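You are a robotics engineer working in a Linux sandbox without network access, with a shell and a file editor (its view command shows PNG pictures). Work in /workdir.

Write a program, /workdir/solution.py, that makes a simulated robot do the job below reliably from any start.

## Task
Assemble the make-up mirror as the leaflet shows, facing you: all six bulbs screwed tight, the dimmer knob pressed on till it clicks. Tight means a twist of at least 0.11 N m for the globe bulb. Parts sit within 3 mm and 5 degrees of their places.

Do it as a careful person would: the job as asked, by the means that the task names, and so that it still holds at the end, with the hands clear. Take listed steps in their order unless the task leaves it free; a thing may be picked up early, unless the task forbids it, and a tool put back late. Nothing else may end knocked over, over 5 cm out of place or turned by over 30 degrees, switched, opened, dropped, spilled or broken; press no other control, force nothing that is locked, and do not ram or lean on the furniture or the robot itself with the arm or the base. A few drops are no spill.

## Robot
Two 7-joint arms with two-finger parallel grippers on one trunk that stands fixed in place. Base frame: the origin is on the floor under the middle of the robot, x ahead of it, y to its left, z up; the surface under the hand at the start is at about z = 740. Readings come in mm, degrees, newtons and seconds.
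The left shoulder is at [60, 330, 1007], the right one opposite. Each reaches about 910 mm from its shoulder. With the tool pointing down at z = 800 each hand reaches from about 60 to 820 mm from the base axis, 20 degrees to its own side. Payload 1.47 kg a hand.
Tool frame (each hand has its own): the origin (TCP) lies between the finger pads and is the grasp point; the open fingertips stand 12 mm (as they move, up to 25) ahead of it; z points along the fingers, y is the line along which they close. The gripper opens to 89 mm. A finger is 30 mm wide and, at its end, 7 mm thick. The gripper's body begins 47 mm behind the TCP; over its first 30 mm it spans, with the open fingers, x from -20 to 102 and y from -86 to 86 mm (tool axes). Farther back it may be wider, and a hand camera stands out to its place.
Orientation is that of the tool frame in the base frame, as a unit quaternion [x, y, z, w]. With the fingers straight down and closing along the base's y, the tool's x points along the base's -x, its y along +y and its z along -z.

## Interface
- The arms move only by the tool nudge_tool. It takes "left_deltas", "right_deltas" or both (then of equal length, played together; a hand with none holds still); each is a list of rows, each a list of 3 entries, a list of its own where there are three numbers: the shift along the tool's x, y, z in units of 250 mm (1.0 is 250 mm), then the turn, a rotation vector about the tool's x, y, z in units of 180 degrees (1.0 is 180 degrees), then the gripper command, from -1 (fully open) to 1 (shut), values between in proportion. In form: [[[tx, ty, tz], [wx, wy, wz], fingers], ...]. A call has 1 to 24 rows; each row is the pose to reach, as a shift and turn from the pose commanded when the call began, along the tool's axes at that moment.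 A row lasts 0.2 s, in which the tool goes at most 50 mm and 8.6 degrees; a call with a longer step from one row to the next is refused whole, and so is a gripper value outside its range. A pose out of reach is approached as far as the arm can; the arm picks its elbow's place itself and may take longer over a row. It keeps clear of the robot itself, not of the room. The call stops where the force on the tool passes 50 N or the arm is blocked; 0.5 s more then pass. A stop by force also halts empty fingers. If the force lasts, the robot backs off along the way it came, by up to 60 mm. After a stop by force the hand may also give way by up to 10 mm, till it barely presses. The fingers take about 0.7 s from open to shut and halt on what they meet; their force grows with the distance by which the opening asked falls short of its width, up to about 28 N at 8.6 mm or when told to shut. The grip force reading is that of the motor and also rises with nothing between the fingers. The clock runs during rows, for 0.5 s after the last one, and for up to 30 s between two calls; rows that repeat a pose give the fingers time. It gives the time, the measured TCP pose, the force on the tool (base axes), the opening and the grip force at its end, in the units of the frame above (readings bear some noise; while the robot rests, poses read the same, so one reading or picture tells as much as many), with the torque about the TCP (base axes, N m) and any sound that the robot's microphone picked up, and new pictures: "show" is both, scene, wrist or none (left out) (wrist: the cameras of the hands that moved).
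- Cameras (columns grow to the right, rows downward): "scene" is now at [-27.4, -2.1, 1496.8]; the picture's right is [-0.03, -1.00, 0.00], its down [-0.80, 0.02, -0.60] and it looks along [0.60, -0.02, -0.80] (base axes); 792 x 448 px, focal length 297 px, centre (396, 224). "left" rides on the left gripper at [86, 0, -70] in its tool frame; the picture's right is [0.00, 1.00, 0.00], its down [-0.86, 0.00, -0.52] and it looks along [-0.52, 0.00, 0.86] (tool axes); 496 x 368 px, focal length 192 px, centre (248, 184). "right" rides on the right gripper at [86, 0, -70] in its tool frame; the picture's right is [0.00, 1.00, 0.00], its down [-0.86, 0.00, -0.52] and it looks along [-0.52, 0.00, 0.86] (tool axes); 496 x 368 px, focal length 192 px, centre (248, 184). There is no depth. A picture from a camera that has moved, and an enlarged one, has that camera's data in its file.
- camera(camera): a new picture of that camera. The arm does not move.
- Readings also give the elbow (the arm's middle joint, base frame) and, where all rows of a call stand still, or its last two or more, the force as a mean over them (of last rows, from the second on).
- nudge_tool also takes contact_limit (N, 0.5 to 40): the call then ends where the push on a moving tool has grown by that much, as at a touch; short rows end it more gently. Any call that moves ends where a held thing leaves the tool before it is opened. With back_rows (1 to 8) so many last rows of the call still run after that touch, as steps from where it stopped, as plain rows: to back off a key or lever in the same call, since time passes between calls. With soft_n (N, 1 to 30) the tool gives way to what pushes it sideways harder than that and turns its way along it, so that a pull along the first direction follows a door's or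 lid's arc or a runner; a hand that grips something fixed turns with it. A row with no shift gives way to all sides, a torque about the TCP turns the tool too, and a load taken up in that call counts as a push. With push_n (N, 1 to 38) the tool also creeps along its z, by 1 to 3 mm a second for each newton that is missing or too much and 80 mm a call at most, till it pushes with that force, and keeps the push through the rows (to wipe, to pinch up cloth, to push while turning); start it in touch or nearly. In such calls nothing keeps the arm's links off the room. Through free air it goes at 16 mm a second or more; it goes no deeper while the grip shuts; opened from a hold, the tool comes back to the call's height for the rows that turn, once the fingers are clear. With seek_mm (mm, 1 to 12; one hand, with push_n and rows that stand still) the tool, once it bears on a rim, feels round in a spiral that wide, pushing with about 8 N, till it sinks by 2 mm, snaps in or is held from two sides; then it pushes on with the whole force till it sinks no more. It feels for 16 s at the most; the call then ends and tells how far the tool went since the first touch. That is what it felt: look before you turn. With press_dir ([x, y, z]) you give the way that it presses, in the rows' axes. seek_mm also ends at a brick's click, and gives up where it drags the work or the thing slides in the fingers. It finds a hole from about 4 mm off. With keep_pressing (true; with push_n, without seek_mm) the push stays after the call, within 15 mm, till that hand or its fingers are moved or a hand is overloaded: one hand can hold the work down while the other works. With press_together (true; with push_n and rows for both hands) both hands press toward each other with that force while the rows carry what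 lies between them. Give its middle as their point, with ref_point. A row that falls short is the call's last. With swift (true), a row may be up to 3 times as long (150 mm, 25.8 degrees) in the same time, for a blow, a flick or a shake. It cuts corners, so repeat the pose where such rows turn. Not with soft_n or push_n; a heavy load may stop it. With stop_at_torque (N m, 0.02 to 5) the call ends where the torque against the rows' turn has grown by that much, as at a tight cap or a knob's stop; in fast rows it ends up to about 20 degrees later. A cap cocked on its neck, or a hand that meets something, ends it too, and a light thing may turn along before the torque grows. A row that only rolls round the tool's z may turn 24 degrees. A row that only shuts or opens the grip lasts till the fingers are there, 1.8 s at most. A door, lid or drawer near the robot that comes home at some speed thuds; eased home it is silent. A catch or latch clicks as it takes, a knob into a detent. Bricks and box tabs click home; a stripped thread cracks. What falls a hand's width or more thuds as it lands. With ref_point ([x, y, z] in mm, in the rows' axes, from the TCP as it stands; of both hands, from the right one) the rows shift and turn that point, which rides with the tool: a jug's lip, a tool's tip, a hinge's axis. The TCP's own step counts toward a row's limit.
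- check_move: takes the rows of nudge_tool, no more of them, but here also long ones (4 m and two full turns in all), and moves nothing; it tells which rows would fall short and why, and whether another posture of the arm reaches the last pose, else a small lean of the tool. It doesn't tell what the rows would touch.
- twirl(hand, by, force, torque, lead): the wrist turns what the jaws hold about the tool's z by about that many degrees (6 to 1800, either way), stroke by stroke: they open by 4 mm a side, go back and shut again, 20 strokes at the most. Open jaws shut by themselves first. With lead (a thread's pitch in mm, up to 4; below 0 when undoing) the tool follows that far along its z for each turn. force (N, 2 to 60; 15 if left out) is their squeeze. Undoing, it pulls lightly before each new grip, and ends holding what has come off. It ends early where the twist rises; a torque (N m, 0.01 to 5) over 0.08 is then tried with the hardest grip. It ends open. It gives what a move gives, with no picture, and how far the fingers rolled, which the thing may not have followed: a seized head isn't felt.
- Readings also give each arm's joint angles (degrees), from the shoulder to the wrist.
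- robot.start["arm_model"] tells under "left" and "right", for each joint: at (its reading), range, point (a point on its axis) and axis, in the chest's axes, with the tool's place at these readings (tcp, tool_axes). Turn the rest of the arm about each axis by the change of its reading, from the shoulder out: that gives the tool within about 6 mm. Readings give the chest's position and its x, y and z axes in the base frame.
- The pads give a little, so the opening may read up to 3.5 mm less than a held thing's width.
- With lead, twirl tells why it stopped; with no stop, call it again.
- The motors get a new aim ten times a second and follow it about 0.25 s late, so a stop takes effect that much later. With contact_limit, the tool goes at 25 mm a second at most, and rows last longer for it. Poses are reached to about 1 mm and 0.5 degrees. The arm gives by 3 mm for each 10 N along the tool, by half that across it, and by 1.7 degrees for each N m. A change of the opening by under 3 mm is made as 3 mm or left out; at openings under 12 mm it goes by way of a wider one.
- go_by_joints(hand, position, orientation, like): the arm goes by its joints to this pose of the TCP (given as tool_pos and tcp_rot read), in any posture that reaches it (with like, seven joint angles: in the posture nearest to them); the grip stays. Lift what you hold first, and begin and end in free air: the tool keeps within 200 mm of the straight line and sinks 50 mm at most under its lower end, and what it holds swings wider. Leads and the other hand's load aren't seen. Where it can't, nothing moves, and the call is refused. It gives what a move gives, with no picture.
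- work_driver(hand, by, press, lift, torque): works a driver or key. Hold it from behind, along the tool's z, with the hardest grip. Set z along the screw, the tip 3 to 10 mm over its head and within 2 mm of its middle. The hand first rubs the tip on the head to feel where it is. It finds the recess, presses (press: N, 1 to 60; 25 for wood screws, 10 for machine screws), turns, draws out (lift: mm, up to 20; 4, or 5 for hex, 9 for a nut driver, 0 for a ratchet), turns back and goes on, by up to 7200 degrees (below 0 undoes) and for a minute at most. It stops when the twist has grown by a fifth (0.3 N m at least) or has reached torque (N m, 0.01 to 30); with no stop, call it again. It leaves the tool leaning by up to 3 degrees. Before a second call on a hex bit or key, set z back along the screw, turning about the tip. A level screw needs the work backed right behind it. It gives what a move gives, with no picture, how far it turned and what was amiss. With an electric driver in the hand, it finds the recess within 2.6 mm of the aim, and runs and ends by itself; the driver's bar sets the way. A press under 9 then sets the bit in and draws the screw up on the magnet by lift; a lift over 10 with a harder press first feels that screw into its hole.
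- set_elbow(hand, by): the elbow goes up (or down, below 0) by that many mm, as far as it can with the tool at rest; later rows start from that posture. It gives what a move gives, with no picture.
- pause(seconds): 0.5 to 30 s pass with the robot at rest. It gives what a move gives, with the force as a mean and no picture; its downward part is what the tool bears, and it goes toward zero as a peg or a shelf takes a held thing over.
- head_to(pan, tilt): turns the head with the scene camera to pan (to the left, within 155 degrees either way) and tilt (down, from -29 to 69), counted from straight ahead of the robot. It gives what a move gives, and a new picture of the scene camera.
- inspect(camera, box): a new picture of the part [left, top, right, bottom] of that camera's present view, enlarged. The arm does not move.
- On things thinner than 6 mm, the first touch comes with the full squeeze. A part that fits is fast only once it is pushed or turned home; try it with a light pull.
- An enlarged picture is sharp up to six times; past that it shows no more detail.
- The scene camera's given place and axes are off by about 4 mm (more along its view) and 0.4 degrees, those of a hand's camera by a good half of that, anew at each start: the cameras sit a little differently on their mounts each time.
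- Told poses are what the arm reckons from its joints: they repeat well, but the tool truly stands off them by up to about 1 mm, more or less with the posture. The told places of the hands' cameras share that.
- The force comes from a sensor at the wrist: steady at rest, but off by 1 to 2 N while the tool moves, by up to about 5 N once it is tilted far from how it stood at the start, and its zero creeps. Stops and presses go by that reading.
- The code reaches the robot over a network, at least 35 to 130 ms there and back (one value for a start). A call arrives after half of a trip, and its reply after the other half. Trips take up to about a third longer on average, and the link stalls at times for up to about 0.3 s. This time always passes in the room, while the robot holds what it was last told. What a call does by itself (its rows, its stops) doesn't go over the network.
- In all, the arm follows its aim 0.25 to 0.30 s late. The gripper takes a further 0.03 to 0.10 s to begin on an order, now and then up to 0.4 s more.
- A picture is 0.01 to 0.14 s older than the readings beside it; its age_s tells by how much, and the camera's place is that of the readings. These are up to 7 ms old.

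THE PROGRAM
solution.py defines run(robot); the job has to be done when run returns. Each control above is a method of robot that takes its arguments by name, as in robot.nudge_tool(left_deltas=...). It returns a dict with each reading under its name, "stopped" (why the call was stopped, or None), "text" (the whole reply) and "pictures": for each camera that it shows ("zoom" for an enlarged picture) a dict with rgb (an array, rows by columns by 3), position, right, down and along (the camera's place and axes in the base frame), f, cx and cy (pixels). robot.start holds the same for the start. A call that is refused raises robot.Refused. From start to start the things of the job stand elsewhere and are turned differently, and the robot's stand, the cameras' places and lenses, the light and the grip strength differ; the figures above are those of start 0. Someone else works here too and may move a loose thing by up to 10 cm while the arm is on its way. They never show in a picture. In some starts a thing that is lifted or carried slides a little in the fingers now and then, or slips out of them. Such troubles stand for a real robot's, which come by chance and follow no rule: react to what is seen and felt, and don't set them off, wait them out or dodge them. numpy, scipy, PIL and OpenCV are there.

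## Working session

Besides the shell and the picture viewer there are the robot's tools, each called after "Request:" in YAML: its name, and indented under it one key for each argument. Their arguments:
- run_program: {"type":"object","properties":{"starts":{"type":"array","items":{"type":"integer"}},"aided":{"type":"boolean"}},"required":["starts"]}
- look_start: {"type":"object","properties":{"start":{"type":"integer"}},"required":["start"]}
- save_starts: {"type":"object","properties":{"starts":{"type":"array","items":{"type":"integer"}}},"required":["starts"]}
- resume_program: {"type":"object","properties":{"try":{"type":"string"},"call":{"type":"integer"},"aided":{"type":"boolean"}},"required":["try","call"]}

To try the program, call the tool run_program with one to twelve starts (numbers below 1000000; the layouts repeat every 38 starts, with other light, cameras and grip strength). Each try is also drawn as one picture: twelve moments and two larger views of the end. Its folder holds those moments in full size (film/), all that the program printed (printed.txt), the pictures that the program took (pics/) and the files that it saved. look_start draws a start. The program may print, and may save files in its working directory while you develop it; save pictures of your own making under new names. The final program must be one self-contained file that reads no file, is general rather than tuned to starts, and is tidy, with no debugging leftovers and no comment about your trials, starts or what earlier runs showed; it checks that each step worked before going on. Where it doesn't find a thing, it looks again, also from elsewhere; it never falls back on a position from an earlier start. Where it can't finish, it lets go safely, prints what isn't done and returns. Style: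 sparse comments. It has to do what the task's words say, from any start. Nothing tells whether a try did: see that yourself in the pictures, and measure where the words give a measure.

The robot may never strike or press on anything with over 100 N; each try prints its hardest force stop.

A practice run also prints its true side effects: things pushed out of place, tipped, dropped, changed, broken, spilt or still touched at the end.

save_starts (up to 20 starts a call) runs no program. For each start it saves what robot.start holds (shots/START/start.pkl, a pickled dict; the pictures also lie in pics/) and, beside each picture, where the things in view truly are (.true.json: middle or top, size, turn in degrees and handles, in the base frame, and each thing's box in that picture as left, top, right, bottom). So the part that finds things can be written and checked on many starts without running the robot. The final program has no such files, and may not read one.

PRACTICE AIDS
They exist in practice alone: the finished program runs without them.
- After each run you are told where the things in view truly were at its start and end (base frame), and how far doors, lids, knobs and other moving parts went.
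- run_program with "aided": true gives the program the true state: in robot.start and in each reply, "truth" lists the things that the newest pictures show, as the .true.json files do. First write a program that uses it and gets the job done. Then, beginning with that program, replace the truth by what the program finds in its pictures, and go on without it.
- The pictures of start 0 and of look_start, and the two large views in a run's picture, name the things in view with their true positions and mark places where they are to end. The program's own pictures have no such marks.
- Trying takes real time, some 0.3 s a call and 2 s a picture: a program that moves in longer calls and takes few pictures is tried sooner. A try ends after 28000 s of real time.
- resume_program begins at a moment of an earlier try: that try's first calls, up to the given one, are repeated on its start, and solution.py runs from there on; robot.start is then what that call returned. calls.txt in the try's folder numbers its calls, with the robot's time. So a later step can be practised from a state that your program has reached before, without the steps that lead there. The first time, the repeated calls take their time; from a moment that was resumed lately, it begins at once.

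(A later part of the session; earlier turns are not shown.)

View /workdir/v/a.png

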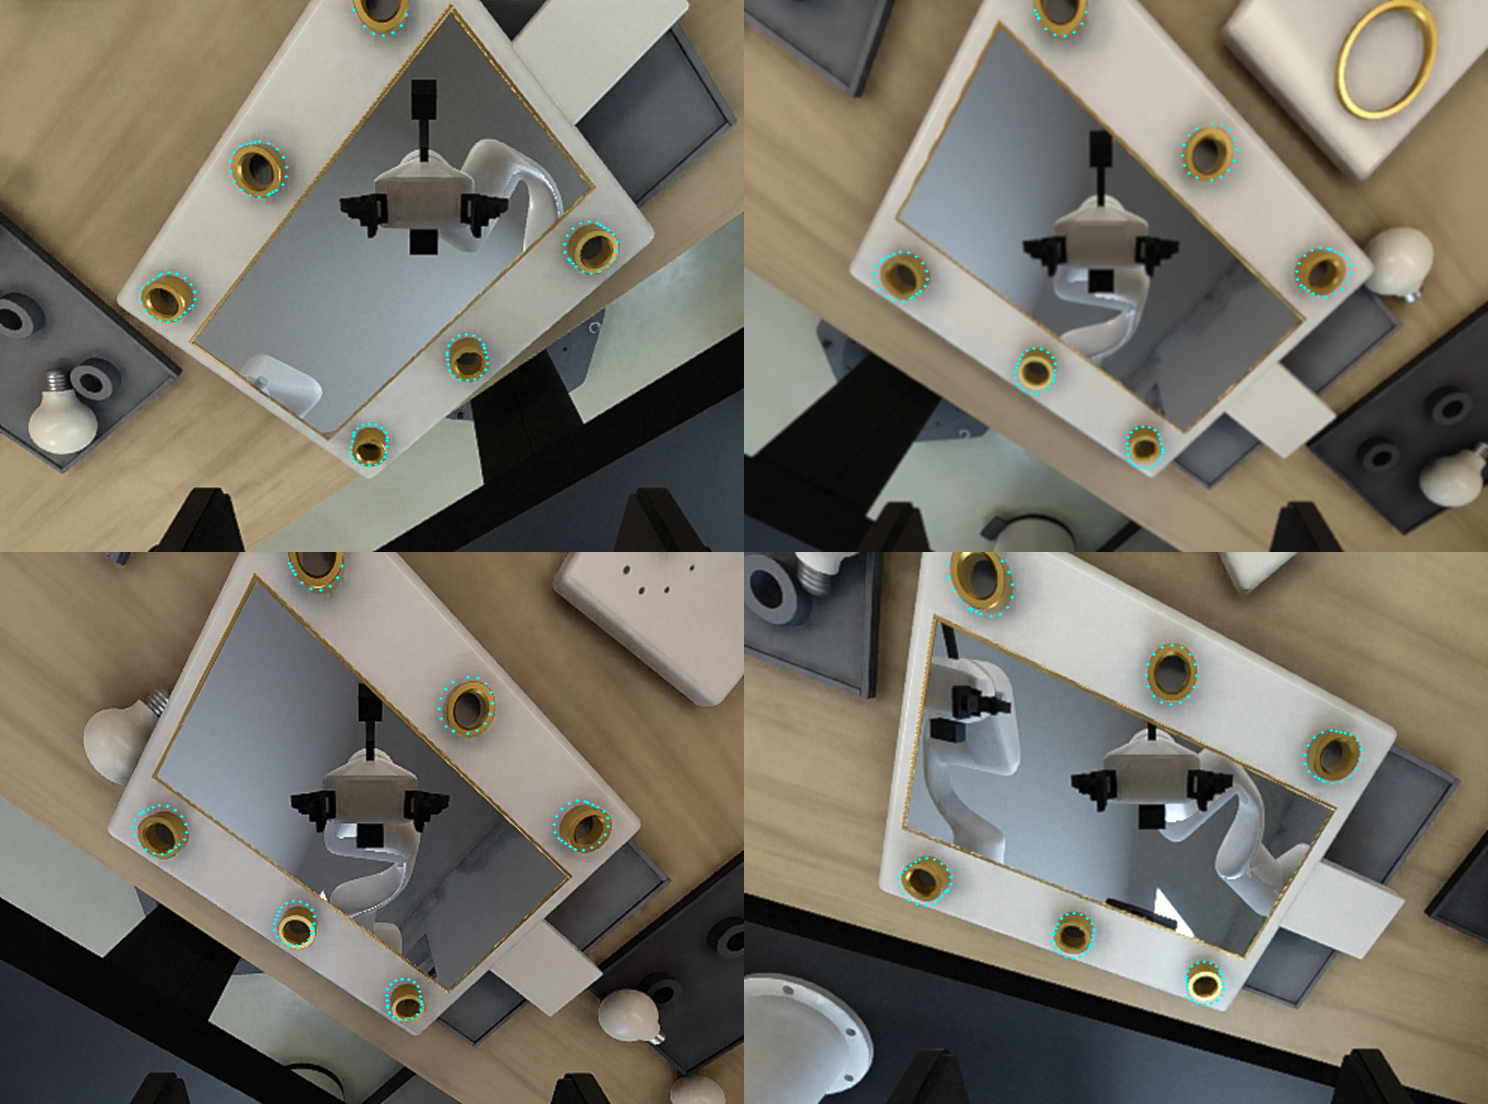

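```bash
cd /workdir; ls; ls src dev runs; wc -l src/*.py dev/*.py
```

```text
dev
pics
runs
shots
solution.py
src
start0
v
dev:
dbg.py
e8.py
e9.py
fake.py
geo.py
geo2.py
geo3.py
k0.py
k1.py
log.sh
mk.sh
rect.py
sheet.py
t.py
t1.py
tab.py
top.py
vt.py
x0.py
x1.py

runs:
002_start1
003_start0
004_start0
005_start0
006_start0
007_start17
008_start0
008_start17
009_start1
009_start11
009_start13
009_start14
009_start16
009_start18
009_start2
009_start3
009_start4
009_start6
010_start1
010_start11
010_start14
010_start6

src:
a_math.py
b_arm.py
c_picture.py
d_parts.py
   95 src/a_math.py
  327 src/b_arm.py
  244 src/c_picture.py
   66 src/d_parts.py
   41 dev/dbg.py
   42 dev/e8.py
   38 dev/e9.py
   42 dev/fake.py
   64 dev/geo.py
    8 dev/geo2.py
   15 dev/geo3.py
   20 dev/k0.py
   23 dev/k1.py
   17 dev/rect.py
   11 dev/sheet.py
   10 dev/t.py
   14 dev/t1.py
   10 dev/tab.py
   16 dev/top.py
   38 dev/vt.py
   48 dev/x0.py
   72 dev/x1.py
 1261 total
```

```bash
cd /workdir; cat src/a_math.py src/b_arm.py
```

```text
"""Assembles the make-up mirror: foot, knob, dish, frame, then six bulbs."""
import cv2
import numpy as np
from scipy.optimize import least_squares
from scipy.spatial.transform import Rotation

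X, Y, Z = np.eye(3)
TABLE = 740.0


class Trouble(Exception):
    """A step did not work out."""


class Slipped(Trouble):
    """A held thing left the fingers."""


# ---------------------------------------------------------------- geometry

def norm(v):
    return np.linalg.norm(v, axis=-1)


def unit(v):
    v = np.asarray(v, float)
    return v / np.maximum(norm(v), 1e-9)[..., None]


def wrap(degrees, period=360):
    return (degrees + period / 2) % period - period / 2


def angle(a, b):
    return np.degrees(np.arccos(np.clip(unit(a) @ unit(b), -1, 1)))


def pose(position=(0, 0, 0), rotation=np.eye(3)):
    T = np.eye(4)
    T[:3, :3], T[:3, 3] = rotation, position
    return T


def shift(*v):
    return pose(np.ravel(v))


def turn(axis, degrees, about=(0, 0, 0)):
    R = Rotation.from_rotvec(unit(axis) * np.radians(degrees)).as_matrix()
    return pose(about - R @ about, R)


def twist(v):
    """Pose from a shift in mm and a rotation vector in degrees."""
    return pose(v[:3], Rotation.from_rotvec(v[3:], degrees=True).as_matrix())


def pointing(position, z, x):
    z = unit(z)
    x = unit(x - z * (x @ z))
    return pose(position, np.column_stack([x, np.cross(z, x), z]))


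def flat(x, y, z, yaw):
    return shift(x, y, z) @ turn(Z, yaw)


def heading(degrees):
    return turn(Z, degrees)[:3, 0]


def yaw_of(T):
    return np.degrees(np.arctan2(T[1, 0], T[0, 0]))


def inv(T):
    return np.linalg.inv(T)


def apply(T, points):
    return np.asarray(points, float) @ T[:3, :3].T + T[:3, 3]


def rotvec(R):
    return Rotation.from_matrix(R[..., :3, :3]).as_rotvec(degrees=True)


def between(poses, step, swing):
    """Poses along straight lines through the given ones, without the first."""
    out = []
    for A, B in zip(poses, poses[1:]):
        w, d = rotvec(inv(A) @ B), B[:3, 3] - A[:3, 3]
        n = int(np.ceil(max(norm(d) / step, norm(w) / swing, 1e-3)))
        out += [shift(d * s) @ A @ twist(np.r_[0, 0, 0, w * s]) for s in np.arange(1, n + 1) / n]
    return out


# ---------------------------------------------------------------- the room and the arms

def tip_depth(width):
    return np.interp(width, [0, 18, 48, 70, 89], [24, 25, 23, 18.5, 12])


def hand_balls(width):
    """Spheres (x, y, z, radius) in the tool frame that stand for the hand."""
    tip, half = tip_depth(width), width / 2
    knuckle = np.array([np.interp(width, [18, 48, 89], v) for v in ([50, 62, 76], [-46, -54, -68])])
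    root = np.array([half + 12, tip - 48])
    finger = [(x, half + 3.5, tip - 3.5, 3.6) for x in (-12, -4, 4, 12)]
    finger += [(x, half + 6.5, tip - back, 6.6) for x in (-9.5, 0, 9.5) for back in (15, 27, 39)]
    finger += [(0, *(root + (knuckle - root) * s), 12) for s in (0, .5, 1)]
    finger += [(0, 50, -80, 14), (4, 28, -71, 25), (4, 24, -105, 30)]
    body = [(4, 0, -71, 25), (0, 0, -135, 42), (90, 0, -80, 21), (60, 0, -100, 20), (-42, 0, -100, 20)]
    return np.array(finger + [(x, -y, z, r) for x, y, z, r in finger] + body)


class Room:
    """Named obstacles, each a list of rounded boxes (pose, half sizes, radius)."""

    def __init__(self):
        self.things = {'mast': [(shift(-80, 0, 1100), (90, 70, 500), 0)],
                       'table': [(shift(0, 0, TABLE - 500), (2000, 2000, 500), 0)]}

    def clearance(self, centres, radii, skip=(), extra=()):
        """The smallest gap between each set of spheres and the obstacles."""
        gap = np.full(centres.shape[:-2], 200.0)
        points = centres.reshape(-1, 3).astype('f4')
        if not len(points):
            return gap
        low, high = points.min(0) - 150, points.max(0) + 150
        boxes = [b for name, bs in self.things.items() if name not in skip for b in bs]
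        for T, half, radius in boxes + list(extra):
            span = np.abs(T[:3, :3]) @ half + radius
            if np.any(T[:3, 3] + span < low) or np.any(T[:3, 3] - span > high):
                continue
            B = inv(T).astype('f4')
            d = np.abs(B[:3, :3] @ points.T + B[:3, 3:]) - np.array(half, 'f4')[:, None]
            d = np.sqrt((np.maximum(d, 0) ** 2).sum(0)) + np.minimum(d.max(0), 0)
            gap = np.minimum(gap, (d.reshape(centres.shape[:-1]) - radii).min(-1) - radius)
        return gap

    def hand_clearance(self, poses, balls, skip=()):
        poses = np.asarray(poses)
        centres = balls[:, :3] @ np.swapaxes(poses[..., :3, :3], -1, -2) + poses[..., None, :3, 3]
        return self.clearance(centres, balls[:, 3], skip)


class Chain:
    """Kinematics of one arm, for many postures at once."""

    RADII = np.array([70, 62, 60, 58, 58, 58, 55, 50, 48, 46, 46, 46, 45, 44, 42])

    def __init__(self, model, chest):
        self.zero, self.limits = np.radians(model['at']), np.radians(model['range'])
        self.points = apply(chest, model['point'])
        self.axes = unit(model['axis']) @ chest[:3, :3].T
        self.tool = chest @ pose(model['tcp'], Rotation.from_matrix(np.array(model['tool_axes']).T).as_matrix())
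        self.skew = np.array([np.cross(np.eye(3), a) for a in self.axes])
        self.skew2 = self.skew @ self.skew

    def forward(self, q):
        n = len(q)
        R, t = np.tile(np.eye(3), (n, 1, 1)), np.zeros((n, 3))
        points, axes = np.empty((n, 7, 3)), np.empty((n, 7, 3))
        sin, cos = np.sin(q - self.zero)[..., None, None], np.cos(q - self.zero)[..., None, None]
        for i in range(7):
            points[:, i], axes[:, i] = R @ self.points[i] + t, R @ self.axes[i]
            R = R @ (np.eye(3) + sin[:, i] * self.skew[i] + (1 - cos[:, i]) * self.skew2[i])
            t = points[:, i] - R @ self.points[i]
        T = np.zeros((n, 4, 4))
        T[:, :3, :3], T[:, :3, 3], T[:, 3, 3] = R, t, 1
        return T @ self.tool, points, axes

    def step(self, q, goal, damping=1e-5):
        T, points, axes = self.forward(q)
        J = np.concatenate([np.cross(axes, T[:, None, :3, 3] - points) / 1000, axes], 2)
        E = goal[..., :3, :3] @ T[:, :3, :3].transpose(0, 2, 1)
        w = (E[:, [2, 0, 1], [1, 2, 0]] - E[:, [1, 2, 0], [2, 0, 1]]) / 2
        w = unit(w) * np.arctan2(norm(w), (np.trace(E, axis1=1, axis2=2) - 1) / 2)[:, None]
        e = np.c_[(goal[..., :3, 3] - T[:, :3, 3]) / 1000, w]
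        dq = (J @ np.linalg.solve(J.transpose(0, 2, 1) @ J + damping * np.eye(6), e[..., None]))[..., 0]
        dq /= np.maximum(1, np.abs(dq).max(1, keepdims=True) / .5)
        return q + dq, norm(e * [1000, 1000, 1000, 100, 100, 100])

    def margin(self, q):
        room = np.degrees(np.minimum(q - self.limits[:, 0], self.limits[:, 1] - q))
        room[..., 3] = np.minimum(room[..., 3], np.degrees(q[..., 3]) - 28)
        return room.min(-1)

    def solve(self, goal, seeds):
        q = seeds
        for i in range(24):
            q, error = self.step(q, goal, 1e-3 if i < 14 else 1e-6)
        q = wrap(q, 2 * np.pi)
        return q[(error < .2) & (self.margin(q) > 0)]

    def follow(self, q, poses):
        """Postures that the arm passes along these poses, and the worst miss."""
        path, worst = [q], np.zeros(len(q))
        for T in poses:
            for _ in range(3):
                q, error = self.step(q, T)
            path.append(q)
            worst = np.maximum(worst, error)
        return np.stack(path, 1), worst

    def links(self, q):
        """Tool poses and the centres of spheres that stand for the arm."""
        T, p, a = self.forward(q.reshape(-1, 7))
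        shoulder, upper, elbow, wrist, flange, z = p[:, 1], p[:, 2], p[:, 3], p[:, 4], p[:, 6], T[:, :3, 2]
        fore = a[:, 4] * np.sign(((elbow - wrist) * a[:, 4]).sum(1))[:, None]
        centres = np.stack([shoulder, shoulder * .67 + upper * .33, shoulder * .33 + upper * .67,
                            upper * .5 + elbow * .5, elbow + 45 * a[:, 3], elbow - 45 * a[:, 3],
                            wrist + 280 * fore, wrist + 200 * fore, wrist + 120 * fore, wrist + 50 * fore,
                            wrist + 40 * a[:, 5], wrist - 40 * a[:, 5],
                            flange - 105 * z, flange - 65 * z, flange - 25 * z], 1)
        return T.reshape(*q.shape[:-1], 4, 4), centres.reshape(*q.shape[:-1], -1, 3)


class Arm:
    """One arm with its hand and camera."""

    def __init__(self, job, side):
        self.job, self.side, self.room = job, side, job.room
        self.sign = 1 if side == 'left' else -1
        start = job.robot.start
        self.chain = Chain(start['arm_model'][side], pose(start['chest position'], np.array(start['chest axes']).T))
        self.width = self.reading('opening')
        self.load = np.zeros((0, 4))
        self.camera = Camera(job, side, lambda: self.pose)
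        self.other = None

    def reading(self, name):
        return np.array(self.job.state[f'{self.side}_{name}'], float)

    @property
    def pose(self):
        return pose(self.reading('tool_pos'), Rotation.from_quat(self.reading('tcp_rot')).as_matrix())

    @property
    def joints(self):
        return np.radians(self.reading('joint angles'))

    @property
    def opening(self):
        return float(self.reading('opening'))

    def balls(self, width=None):
        width = max(self.width, self.opening) if width is None else width
        return np.vstack([hand_balls(width), self.load])

    def as_obstacle(self):
        T, centres = self.chain.links(self.joints)
        hand = [(T @ shift(0, 0, -70), (20, 70, 45), 15), (T @ shift(70, 0, -85), (15, 0, 0), 22),
                (T @ shift(0, 0, -5), (10, self.opening / 2 + 8, 22), 7)]
        return [(shift(c), (0, 0, 0), r) for c, r in zip(centres, Chain.RADII)] + hand

    def gaps(self, q, skip=(), width=None):
        """Clearance of the arm's links and of the hand in these postures."""
        T, centres = self.chain.links(q)
        balls, other = self.balls(width), self.other.as_obstacle()
        hand = balls[:, :3] @ np.swapaxes(T[..., :3, :3], -1, -2) + T[..., None, :3, 3]
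        base = [(shift(*self.chain.points[0, :2], 850), (0, 0, 160), 75)]
        arm = np.minimum(self.room.clearance(centres[..., 1:, :], Chain.RADII[1:], (), other),
                         self.room.clearance(centres[..., 8:, :], Chain.RADII[8:], self.room.things, base))
        return arm, self.room.clearance(hand, balls[:, 3], skip, other + base)

    # -- plain moves

    def rows(self, steps, **options):
        fingers = float(np.clip(1 - 2 * self.width / 89, -1, 1))
        rows = [[(S[:3, 3] / 250).tolist(), (rotvec(S) / 180).tolist(), fingers] for S in steps]
        stopped = self.job.call('nudge_tool', **{f'{self.side}_deltas': rows}, **options)['stopped']
        if stopped and 'left the tool' in stopped:
            raise Slipped('a thing slipped out of the fingers')
        return stopped

    def move(self, *poses, step=45, swing=8, settle=0, width=None, **options):
        """Goes along straight lines; tells whether a touch stopped it."""
        self.width = self.width if width is None else width
        path = between([self.pose, *poses], step, swing)
        path += path[-1:] * settle
        while path:
            back = inv(self.pose)
            if self.rows([back @ T for T in path[:24]], **options):
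                if not options:
                    raise Trouble('the arm was stopped')
                return True
            if 'out of reach' in self.job.state['text']:
                raise Trouble('a pose was out of reach')
            path = path[24:]
        return False

    def grip(self, width):
        self.width = width
        self.rows([np.eye(4)])
        return self.opening

    def force(self):
        self.job.call('pause', seconds=.5)
        return self.reading('contact_force')

    # -- planned moves

    def rate(self, paths, misses, skip, width):
        """A cost in seconds for how cramped each joint path is."""
        cost = np.full(len(paths), np.inf)
        margin = self.chain.margin(paths).min(1)
        pace = np.degrees(np.abs(np.diff(paths, axis=1)).max((1, 2), initial=0))
        ok = (misses < .5) & (margin > 3) & (pace < 25)
        if ok.any():
            arm, hand = self.gaps(paths[ok], skip, width)
            arm = arm.min(1)
            flipped = np.maximum(0, np.abs(paths[ok, -1, 4]) - 1.7) + np.maximum(0, .3 - paths[ok, -1, 5])
            cost[ok] = (np.maximum(0, 18 - margin[ok]) ** 2 * .04 + np.maximum(0, 60 - arm) ** 2 * .004
                        + np.maximum(0, pace[ok] - 10) * .4 + 2.5 * flipped
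                        + np.where((arm < 8) | (hand[:, 0] < 2), np.inf, 0))
        return cost

    def postures(self, poses, skip=(), width=None, count=48):
        """Postures at the first pose from which the arm can follow the rest, with costs."""
        rng = np.random.default_rng(count)
        seeds = np.radians(rng.uniform([-110, -50, -150, 40, -170, -60, -170], [110, 90, 150, 150, 170, 150, 170], (count, 7)))
        seeds[:count // 4] = self.joints + rng.normal(0, .3, (count // 4, 7))
        q = self.chain.solve(poses[0], seeds)
        if not len(q):
            return q, np.zeros(0)
        cost = self.rate(*self.chain.follow(q, between(poses, 30, 8)), skip, width)
        return q[np.isfinite(cost)], cost[np.isfinite(cost)]

    def passable(self, a, b, skip):
        """Whether going by the joints from postures a to b stays well clear."""
        a, b = np.broadcast_arrays(a, b)
        s = np.linspace(0, 1, 15)
        paths = a[:, None] + (b - a)[:, None] * s[:, None]
        p = self.chain.forward(paths.reshape(-1, 7))[0][:, :3, 3].reshape(len(a), -1, 3)
        line = p[:, :1] + (p[:, -1:] - p[:, :1]) * s[:, None]
        ok = (norm(p - line).max(1) < 170) & (p[..., 2].min(1) > p[:, [0, -1], 2].min(1) - 35)
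        if ok.any():
            clear = np.ones(ok.sum(), bool)
            for gap in self.gaps(paths[ok], skip):
                need = np.minimum(30, np.minimum(gap[:, :1] - 4 + 100 * s, gap[:, -1:] - 4 + 100 * (1 - s)))
                clear &= (gap >= need).all(1)
            ok[ok] = clear
        return ok

    def route(self, goal, skip):
        start, rng = self.joints, np.random.default_rng(1)
        if self.passable(start[None], goal[None], skip)[0]:
            return [goal]
        for spread in (.25, .5, .8):
            via = start + (goal - start) * rng.uniform(.25, .75, (120, 1)) + rng.normal(0, spread, (120, 7))
            via = via[self.chain.margin(via) > 10]
            via = via[np.minimum(*self.gaps(via, skip)) > 45]
            via = via[self.passable(start, via, skip)] if len(via) else via
            via = via[self.passable(via, goal, skip)] if len(via) else via
            if len(via):
                return [via[np.argmin(np.abs(via - start).max(1) + np.abs(via - goal).max(1))], goal]
        return None

    def straight(self, poses, skip, width):
        """The cost of going on to these poses along straight lines from where the arm is."""
        lead = between([self.pose, poses[0]], 30, 8)
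        path, miss = self.chain.follow(self.joints[None], lead + between(poses, 30, 8))
        gap = self.gaps(path[0, :len(lead) + 1], skip)[1]
        if gap.min() < min(20, gap[0] - 3, gap[-1] - 3):
            return np.inf
        return self.rate(path[:, 1:], miss, skip, width)[0] + .17 * len(lead)

    def plan(self, options, skip=(), width=None, enough=3):
        """Picks among (cost, poses): gives the total cost, the index and the postures to go by."""
        found, usable = [], 0
        order = sorted(range(len(options)), key=lambda i: options[i][0])
        for count in (48, 200):
            for i in order:
                base, poses = options[i]
                if usable >= enough and base > min(f[0] for f in found) - 1 or usable >= 4 * enough:
                    break
                q, cost = self.postures(poses, skip, width, count)
                cost = cost + base + 1 + np.degrees(np.abs(q - self.joints).max(1, initial=0)) / 50
                new = [(cost[k], i, q[k]) for k in np.argsort(cost)[:4]]
                direct = self.straight(poses, skip, width) if len(q) else np.inf
                new += [(base + direct, i, None)] if np.isfinite(direct) else []
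                found, usable = found + new, usable + bool(new)
            for cost, i, q in sorted(found, key=lambda f: f[0])[:8]:
                way = [] if q is None else self.route(q, skip)
                if way is not None:
                    return cost, i, way
            found, usable = [], 0
        raise Trouble(f'the {self.side} arm finds no way there')

    def reach(self, options, skip=(), width=None, step=45, plan=None):
        """Goes to the first pose of the best option and gives that option's index."""
        _, index, way = plan or self.plan(options, skip, width)
        self.go(way)
        if not way or width not in (None, self.width):
            self.move(options[index][1][0], step=step, width=width, settle=1)
        return index

    def go(self, way):
        for q in way:
            T = self.chain.forward(q[None])[0][0]
            try:
                stopped = self.job.call('go_by_joints', hand=self.side, position=T[:3, 3].tolist(),
                                        orientation=Rotation.from_matrix(T[:3, :3]).as_quat().tolist(),
                                        like=np.degrees(q).tolist())['stopped']
            except self.job.robot.Refused as refusal:
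                raise Trouble(f'a move was refused: {refusal}')
            if stopped:
                raise (Slipped if 'left the tool' in stopped else Trouble)(stopped)

    def park(self):
        """Draws the arm back beside the table, out of the scene camera's view."""
        goal = np.radians([-8, -42, 0, 130, 0, 92, 0])
        if np.abs(self.joints - goal).max() > .3:
            way = self.route(goal, ())
            if way is None:
                raise Trouble(f'the {self.side} arm finds no way back')
            self.go(way)

    def travel(self, *poses, **options):
        self.reach([(0, poses)], **options)
```

```bash
cd /workdir; cat src/c_picture.py src/d_parts.py
```

```text
# ---------------------------------------------------------------- pictures

# Weights on a picture's layers (light, red over blue, magenta over green) that tell a thing from its ground.
ANY, GOLD, PINK, PALE, DARK = (0, 0, 0), (0, .6, -.5), (0, 0, 1), (1, -.5, 0), (-.5, -1, 0)


def camera_pose(shot):
    return pose(shot['position'], np.array([shot['right'], shot['down'], shot['along']]).T)


class Picture:
    def __init__(self, shot, camera):
        self.camera, self.told = camera, camera_pose(shot)
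        self.f, self.middle = shot['f'], np.array([shot['cx'], shot['cy']]) - .5
        r, g, b = np.log(cv2.GaussianBlur(shot['rgb'].astype('f4'), (0, 0), .8) + 12).transpose(2, 0, 1)
        self.layers = np.dstack([(r + g + b) / 3, r - b, r + b - 2 * g])

    @property
    def pose(self):
        return self.told @ twist(self.camera.mount)

    def project(self, points, view=None):
        v = apply(inv(self.pose) if view is None else view, points)
        return self.middle + self.f * v[..., :2] / np.maximum(v[..., 2:], 1)

    def shows(self, pixels, border=3):
        return ((pixels > border) & (pixels < np.array(self.layers.shape[1::-1]) - 1 - border)).all(-1)

    def at(self, pixels):
        grid = np.ascontiguousarray(pixels, 'f4').reshape(len(pixels), -1, 2)
        values = cv2.remap(self.layers, grid, None, cv2.INTER_LINEAR, borderMode=cv2.BORDER_REPLICATE)
        return values.reshape(*pixels.shape[:-1], 3)

    def scale(self, point):
        """Pixels to the mm at this point."""
        return self.f / max(apply(inv(self.pose), point)[2], 20)

    def on_plane(self, pixel, point, normal=Z):
        T = self.pose
        ray = T[:3, :3] @ np.r_[(pixel - self.middle) / self.f, 1]
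        return T[:3, 3] + ray * ((point - T[:3, 3]) @ normal) / (ray @ normal)

    def from_above(self, centre, reach, cell):
        """The points of a level grid, what the picture shows there, and which of them it shows."""
        s = np.arange(-reach, reach + 1, cell)
        points = np.asarray(centre) + np.dstack([*np.meshgrid(s, s, indexing='ij'), np.zeros((len(s), len(s)))])
        pixels = self.project(points)
        return points, self.at(pixels), self.shows(pixels)

    def trace(self, edges, T):
        """Where a thing's edges fall: those in view, their pixels and their outward normals."""
        view = inv(self.pose) @ T
        u, along, out = (self.project(edges[:, :3] + .1 * d, view) for d in (0, edges[:, 3:6], edges[:, 6:9]))
        normals = unit((along - u)[:, ::-1] * [1, -1])
        normals *= np.sign(((out - u) * normals).sum(1))[:, None]
        ok = self.shows(u)
        return edges[ok], u[ok], normals[ok]

    def eye(self, T):
        return apply(inv(T), self.pose[:3, 3])


class Camera:
    """A camera, with the correction found for how it sits on its mount."""

    def __init__(self, job, name, carrier):
        self.job, self.name, self.carrier = job, name, carrier
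        self.lens = job.state['pictures'][name]
        self.size = np.array(self.lens['rgb'].shape[1::-1])
        self.offset = inv(carrier()) @ camera_pose(self.lens)
        self.mount = np.zeros(6)

    def pixels(self, points):
        v = apply(inv(self.carrier() @ self.offset), points)
        return [self.lens['cx'], self.lens['cy']] + self.lens['f'] * v[..., :2] / np.maximum(v[..., 2:], 20)

    def zoom(self, middle, half):
        middle = np.clip(middle, half, self.size - half)
        box = [int(round(b)) for b in np.r_[middle - half, middle + half]]
        return self.job.call('inspect', camera=self.name, box=box)['pictures']['zoom']

    def look(self, points, margin):
        """A picture enlarged to show these points and so many mm round them."""
        u = self.pixels(np.reshape(points, (-1, 1, 3)) + margin * np.vstack([np.eye(3), -np.eye(3)])).reshape(-1, 2)
        u = np.clip(u, 0, self.size)
        part = np.clip((np.ptp(u, axis=0) / self.size).max(), 1 / 6, 1)
        return Picture(self.zoom((u.min(0) + u.max(0)) / 2, self.size * part / 2), self)

    def overview(self, points):
        """One sharp picture of these points, put together from four enlarged ones."""
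        u = np.clip(self.pixels(points), 0, self.size)
        low, span = u.min(0), np.ptp(u, axis=0)
        half = self.size * min((span / self.size).max() / 4 + .005, .5)
        shots = [self.zoom(low + span * corner, half) for corner in ([.25, .25], [.75, .25], [.25, .75], [.75, .75])]
        f = shots[0]['f']
        k = f / self.lens['f']
        middle = ([self.lens['cx'], self.lens['cy']] - low) * k
        canvas = np.zeros((*(span[::-1] * k).astype(int), 3), np.uint8)
        for shot in shots:
            s = f / shot['f']
            place = np.c_[s * np.eye(2), middle - .5 - s * (np.array([shot['cx'], shot['cy']]) - .5)]
            cv2.warpAffine(np.ascontiguousarray(shot['rgb'], np.uint8), place, canvas.shape[1::-1], canvas,
                           borderMode=cv2.BORDER_TRANSPARENT)
        return Picture({**shots[0], 'rgb': canvas, 'cx': middle[0], 'cy': middle[1]}, self)


# Edges are rows of: point, direction along the edge, direction out of the thing, layer weights.

def edge_rows(points, along, out, kind):
    points = np.asarray(points, float)
    return np.hstack([points, *(np.broadcast_to(v, points.shape) for v in (along, out, kind))])


def spokes(n):
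    a = np.arange(n) * 2 * np.pi / n
    return np.c_[np.cos(a), np.sin(a), np.zeros(n)]


def line(a, b, out, kind, n=6):
    a, b = np.array(a, float), np.array(b, float)
    return edge_rows(a + (b - a) * np.linspace(.1, .9, n)[:, None], unit(b - a), out, kind)


def ring(centre, radius, kind, n=24, sense=1):
    out = spokes(n)
    return edge_rows(centre + radius * out, np.cross(Z, out), sense * out, kind)


def oblong(centre, half, kind, n=6, sense=1):
    return np.vstack([line(centre + (out + side) * (*half, 0), centre + (out - side) * (*half, 0), sense * out, kind, n)
                      for out, side in ((X, Y), (-X, Y), (Y, X), (-Y, X))])


def drum(eye, centre, radius, height, kind, n=24):
    """The outline of an upright cylinder whose top has this centre."""
    top, foot = ring(centre, radius, kind, n), ring(centre - height * Z, radius, kind, n)
    facing = ((eye - top[:, :3]) * top[:, 6:9]).sum(1) > 0
    rows = [top[~facing], foot[facing]]
    off = (eye - centre) * [1, 1, 0]
    if norm(off) > 3 * radius and norm(off) * height > .3 * radius * abs(eye[2] - centre[2]):
        cos = radius / norm(off)
        for s in (1, -1):
            out = unit(off) * cos + s * np.cross(Z, unit(off)) * np.sqrt(1 - cos ** 2)
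            rows.append(line(centre + radius * out, centre + radius * out - height * Z, out, kind, 3))
    return np.vstack(rows)


def block(eye, centre, half, kind, n=6, rounding=0):
    """The outline of a box."""
    centre, half, rows = np.array(centre, float), np.array(half, float), []
    for a, b, c in ((X, Y, Z), (Y, Z, X), (Z, X, Y)):
        for u, v in ((a, b), (a, -b), (-a, b), (-a, -b)):
            middle = centre + (u + v) * (half - rounding)
            if ((eye - middle) @ u > 0) != ((eye - middle) @ v > 0):
                out = unit(np.cross(c, eye - middle))
                out *= np.sign(out @ (u + v))
                middle += rounding * out
                rows.append(line(middle - c * half, middle + c * half, out, kind, max(2, int(n * (c @ half) / half.max()))))
    return np.vstack(rows)


def ball(eye, radius, kind, n=32):
    view = pointing((0, 0, 0), eye, np.cross(eye, (.3, .5, .1)))
    sink = radius ** 2 / norm(eye)
    out = apply(view, spokes(n))
    return edge_rows(sink * unit(eye) + np.sqrt(radius ** 2 - sink ** 2) * out, np.cross(unit(eye), out), out, kind)


def contrast(difference, kinds):
    """How much a step in the layers, from outside to inside, looks like each edge."""
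    kinds = kinds.reshape(len(kinds), *[1] * (difference.ndim - 2), 3).astype('f4')
    return np.where(kinds.any(-1), (difference * kinds).sum(-1), norm(difference * np.float32([1, .7, .5])))


def match(picture, outline, poses, reach, cell=2):
    """The best of these poses, each tried shifted in its own plane: (score from 0 to 1, pose)."""
    best = (-1, poses[0])
    k = picture.scale(poses[0][:3, 3])
    s = np.arange(-(reach // cell), reach // cell + 1) * cell * k
    shifts = np.dstack(np.meshgrid(s, s)).reshape(-1, 2).astype('f4')
    for T in poses:
        every = outline(picture.eye(T))
        edges, u, normals = picture.trace(every, T)
        if len(edges) < max(6, .4 * len(every)):
            continue
        inner, outer = (picture.at((u + d * normals).astype('f4')[:, None] + shifts) for d in np.array([-1, 1]) * max(1.5, .8 * cell * k))
        scores = np.tanh(contrast(inner - outer, edges[:, 9:]) / .3).sum(0) / max(len(edges), .75 * len(every))
        if scores.max() > best[0]:
            best = (scores.max(), T, shifts[scores.argmax()])
    if len(best) == 2:
        return best
    score, T, moved = best
    return score, pose(picture.on_plane(picture.project(T[:3, 3]) + moved, T[:3, 3]), T[:3, :3])


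def fit(pictures, outline, T, spread, slack=3., mount=None):
    """Refines a pose till the outline lies on the pictures' edges: (share of it that does, pose).

    spread holds the pose's doubt along and about its own axes; mount, if given, that of the camera's mount."""
    camera, share = pictures[0].camera, 0
    doubt = np.r_[spread, np.zeros(6) if mount is None else mount]
    free, values, first = np.flatnonzero(doubt), np.zeros(12), camera.mount
    for narrowing in (1, .8, .6, .4, .25, .15, 0, 0):
        now, rows, hits = T @ twist(values[:6]), [np.c_[np.diag(1 / doubt[free]), -values[free] / doubt[free]]], []
        for picture in pictures:
            edges, u, normals = picture.trace(outline(picture.eye(now)), now)
            if len(edges) < 6:
                continue
            k = picture.scale(now[:3, 3])
            close = max(1.2, .35 * k)
            window = max(2 * close, slack * narrowing * k)
            s = np.arange(-window - 1.5, window + 1.6, .5)
            strips = sum(picture.at(u[:, None] + normals[:, None] * s[:, None] + d * normals[:, None, ::-1] * [1, -1])
                         for d in (-1.5, 0, 1.5)) / 3
            strength, s = contrast(strips[:, :-4] - strips[:, 4:], edges[:, 9:]), s[2:-2]
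            i, n = (np.tanh(strength / .6) * np.exp(-.5 * (s / window) ** 2))[:, 1:-1].argmax(1) + 1, np.arange(len(u))
            a, b, c = strength[n, i - 1], strength[n, i], strength[n, i + 1]
            miss = s[i] + .25 * np.clip((a - c) / np.minimum(a - 2 * b + c, -1e-6), -2, 2)
            weight = np.clip(b / .15 - .3, 0, 1) / (1 + (2.5 * miss / window) ** 2) / close
            hits.append((np.abs(miss) < close) & (b > .06))
            slopes = []
            for step in np.eye(12)[free] * .05:
                view = inv(picture.told @ twist(camera.mount + step[6:])) @ T @ twist(values[:6] + step[:6])
                slopes.append(((picture.project(edges[:, :3], view) - u) * normals).sum(1) / .05)
            rows.append(np.column_stack(slopes + [miss]) * weight[:, None])
        if not hits:
            break
        rows = np.vstack(rows)
        values[free] += np.linalg.lstsq(rows[:, :-1], rows[:, -1], rcond=None)[0]
        camera.mount, share = first + values[6:], np.concatenate(hits).mean()
    return share, T @ twist(values[:6])


def blobs(picture, kind, radius, centre, reach, count):
    """Places on a level plane where the picture stands out from its surroundings."""
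    cell = max(2, radius / 10)
    points, layers, seen = picture.from_above(centre, reach + 2 * radius, cell)
    value = layers @ np.float32(kind)
    value = cv2.GaussianBlur(value, (0, 0), .55 * radius / cell) - cv2.GaussianBlur(value, (0, 0), 1.3 * radius / cell)
    size = int(radius / cell) | 1
    peaks = (value >= cv2.dilate(value, np.ones((size, size)))) & seen & (norm(points - centre) < reach) & (value > .02)
    return points[peaks][np.argsort(-value[peaks])][:count]


# ---------------------------------------------------------------- the parts

BOARD_TOP, HOLDER_TOP = TABLE + 8, TABLE + 21

# The frame's origin is the middle of its plate: x across, y up, z out of its face.
SOCKETS = np.array([(x, y, 25.) for y in (90, 0, -90) for x in (-74, 74)])
TONGUE_END = np.array([0, -182., 0])
# The foot's origin is under its middle: x to its right, y to its back.
SLOT, RING, SHAFT = np.array([0, 29, 54.]), np.array([-60.3, -20.6, 25]), np.array([66, -22, 20.])
# A board's origin is the middle of its floor; y points to the side with the holders.
HOLDERS = np.array([(x, 30, 13.) for x in (-75, -15, 45)])
# A bulb's origin is the centre of its globe; z points to its base.
GLOBE, BULB_TIP = 20., 40.


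def socket_outline(eye, n=16):
    return drum(eye, np.zeros(3), 11.5, 16, GOLD, n)


def frame_outline(eye, n=16):
    return np.vstack([socket_outline(eye - s, n) + np.r_[s, np.zeros(9)] for s in SOCKETS])


def foot_outline(eye):
    return np.vstack([block(eye, SLOT - 17 * Z, (33, 17, 17), GOLD, 8), drum(eye, RING, 24.5, 5, GOLD, 24),
                      block(eye, (0, 0, 10), (100, 57.5, 10), PALE, 12, 3)])


def knob_outline(eye):
    return drum(eye, np.zeros(3), 13, 17, GOLD, 32)


def dish_outline(eye):
    return drum(eye, np.zeros(3), 28, 18, PINK, 32)


def board_outline(eye):
    return block(eye, (0, 0, -2.5), (110, 75, 5.5), DARK, 14)


def leaflet_outline(eye):
    return np.vstack([line((0, -210, 0), (0, 210, 0), -X, PALE, 24)] +
                     [line((0, 210 * s, 0), (15, 210 * s, 60), s * Y, PALE, 5) for s in (1, -1)])


def globe_outline(eye):
    return ball(eye, GLOBE, PALE)


def bulb_outline(eye):
    side = unit(np.cross(Z, eye))
    near = np.cross(side, Z)
    tail = [line(r0 * out + h0 * Z, r1 * out + h1 * Z, out, kind, 5) for out in (side, -side)
            for r0, h0, r1, h1, kind in ((11, 18, 9.6, 26, PALE), (6.9, 26.5, 6.9, 35, ANY))]
    collar = ring(26 * Z, 9.6, PALE, 20)
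    collar[:, 6:9] = Z
    dome = ball(eye - 33 * Z, 7, ANY, 20) + np.r_[33 * Z, np.zeros(9)]
    tail = np.vstack(tail + [collar[collar[:, :3] @ near > 2], dome[dome[:, 2] > 35]])
    ray = unit(tail[:, :3] - eye)
    hidden = (norm(np.cross(ray, eye)) < GLOBE + .5) & ((tail[:, :3] * ray).sum(1) > 0)
    hidden |= (tail[:, 2] > 26.2) & (norm((tail[:, :3] - ray * ((tail[:, 2] - 26) / ray[:, 2])[:, None])[:, :2]) < 9.8) & (eye[2] < 26)
    globe = ball(eye, GLOBE, PALE, 40)
    covered = (np.abs(globe[:, :3] @ side) < 12) & (globe[:, 2] > 0) & (norm(eye[:2]) > .3 * abs(eye[2]))
    return np.vstack([globe[~covered], tail[~hidden]])
```

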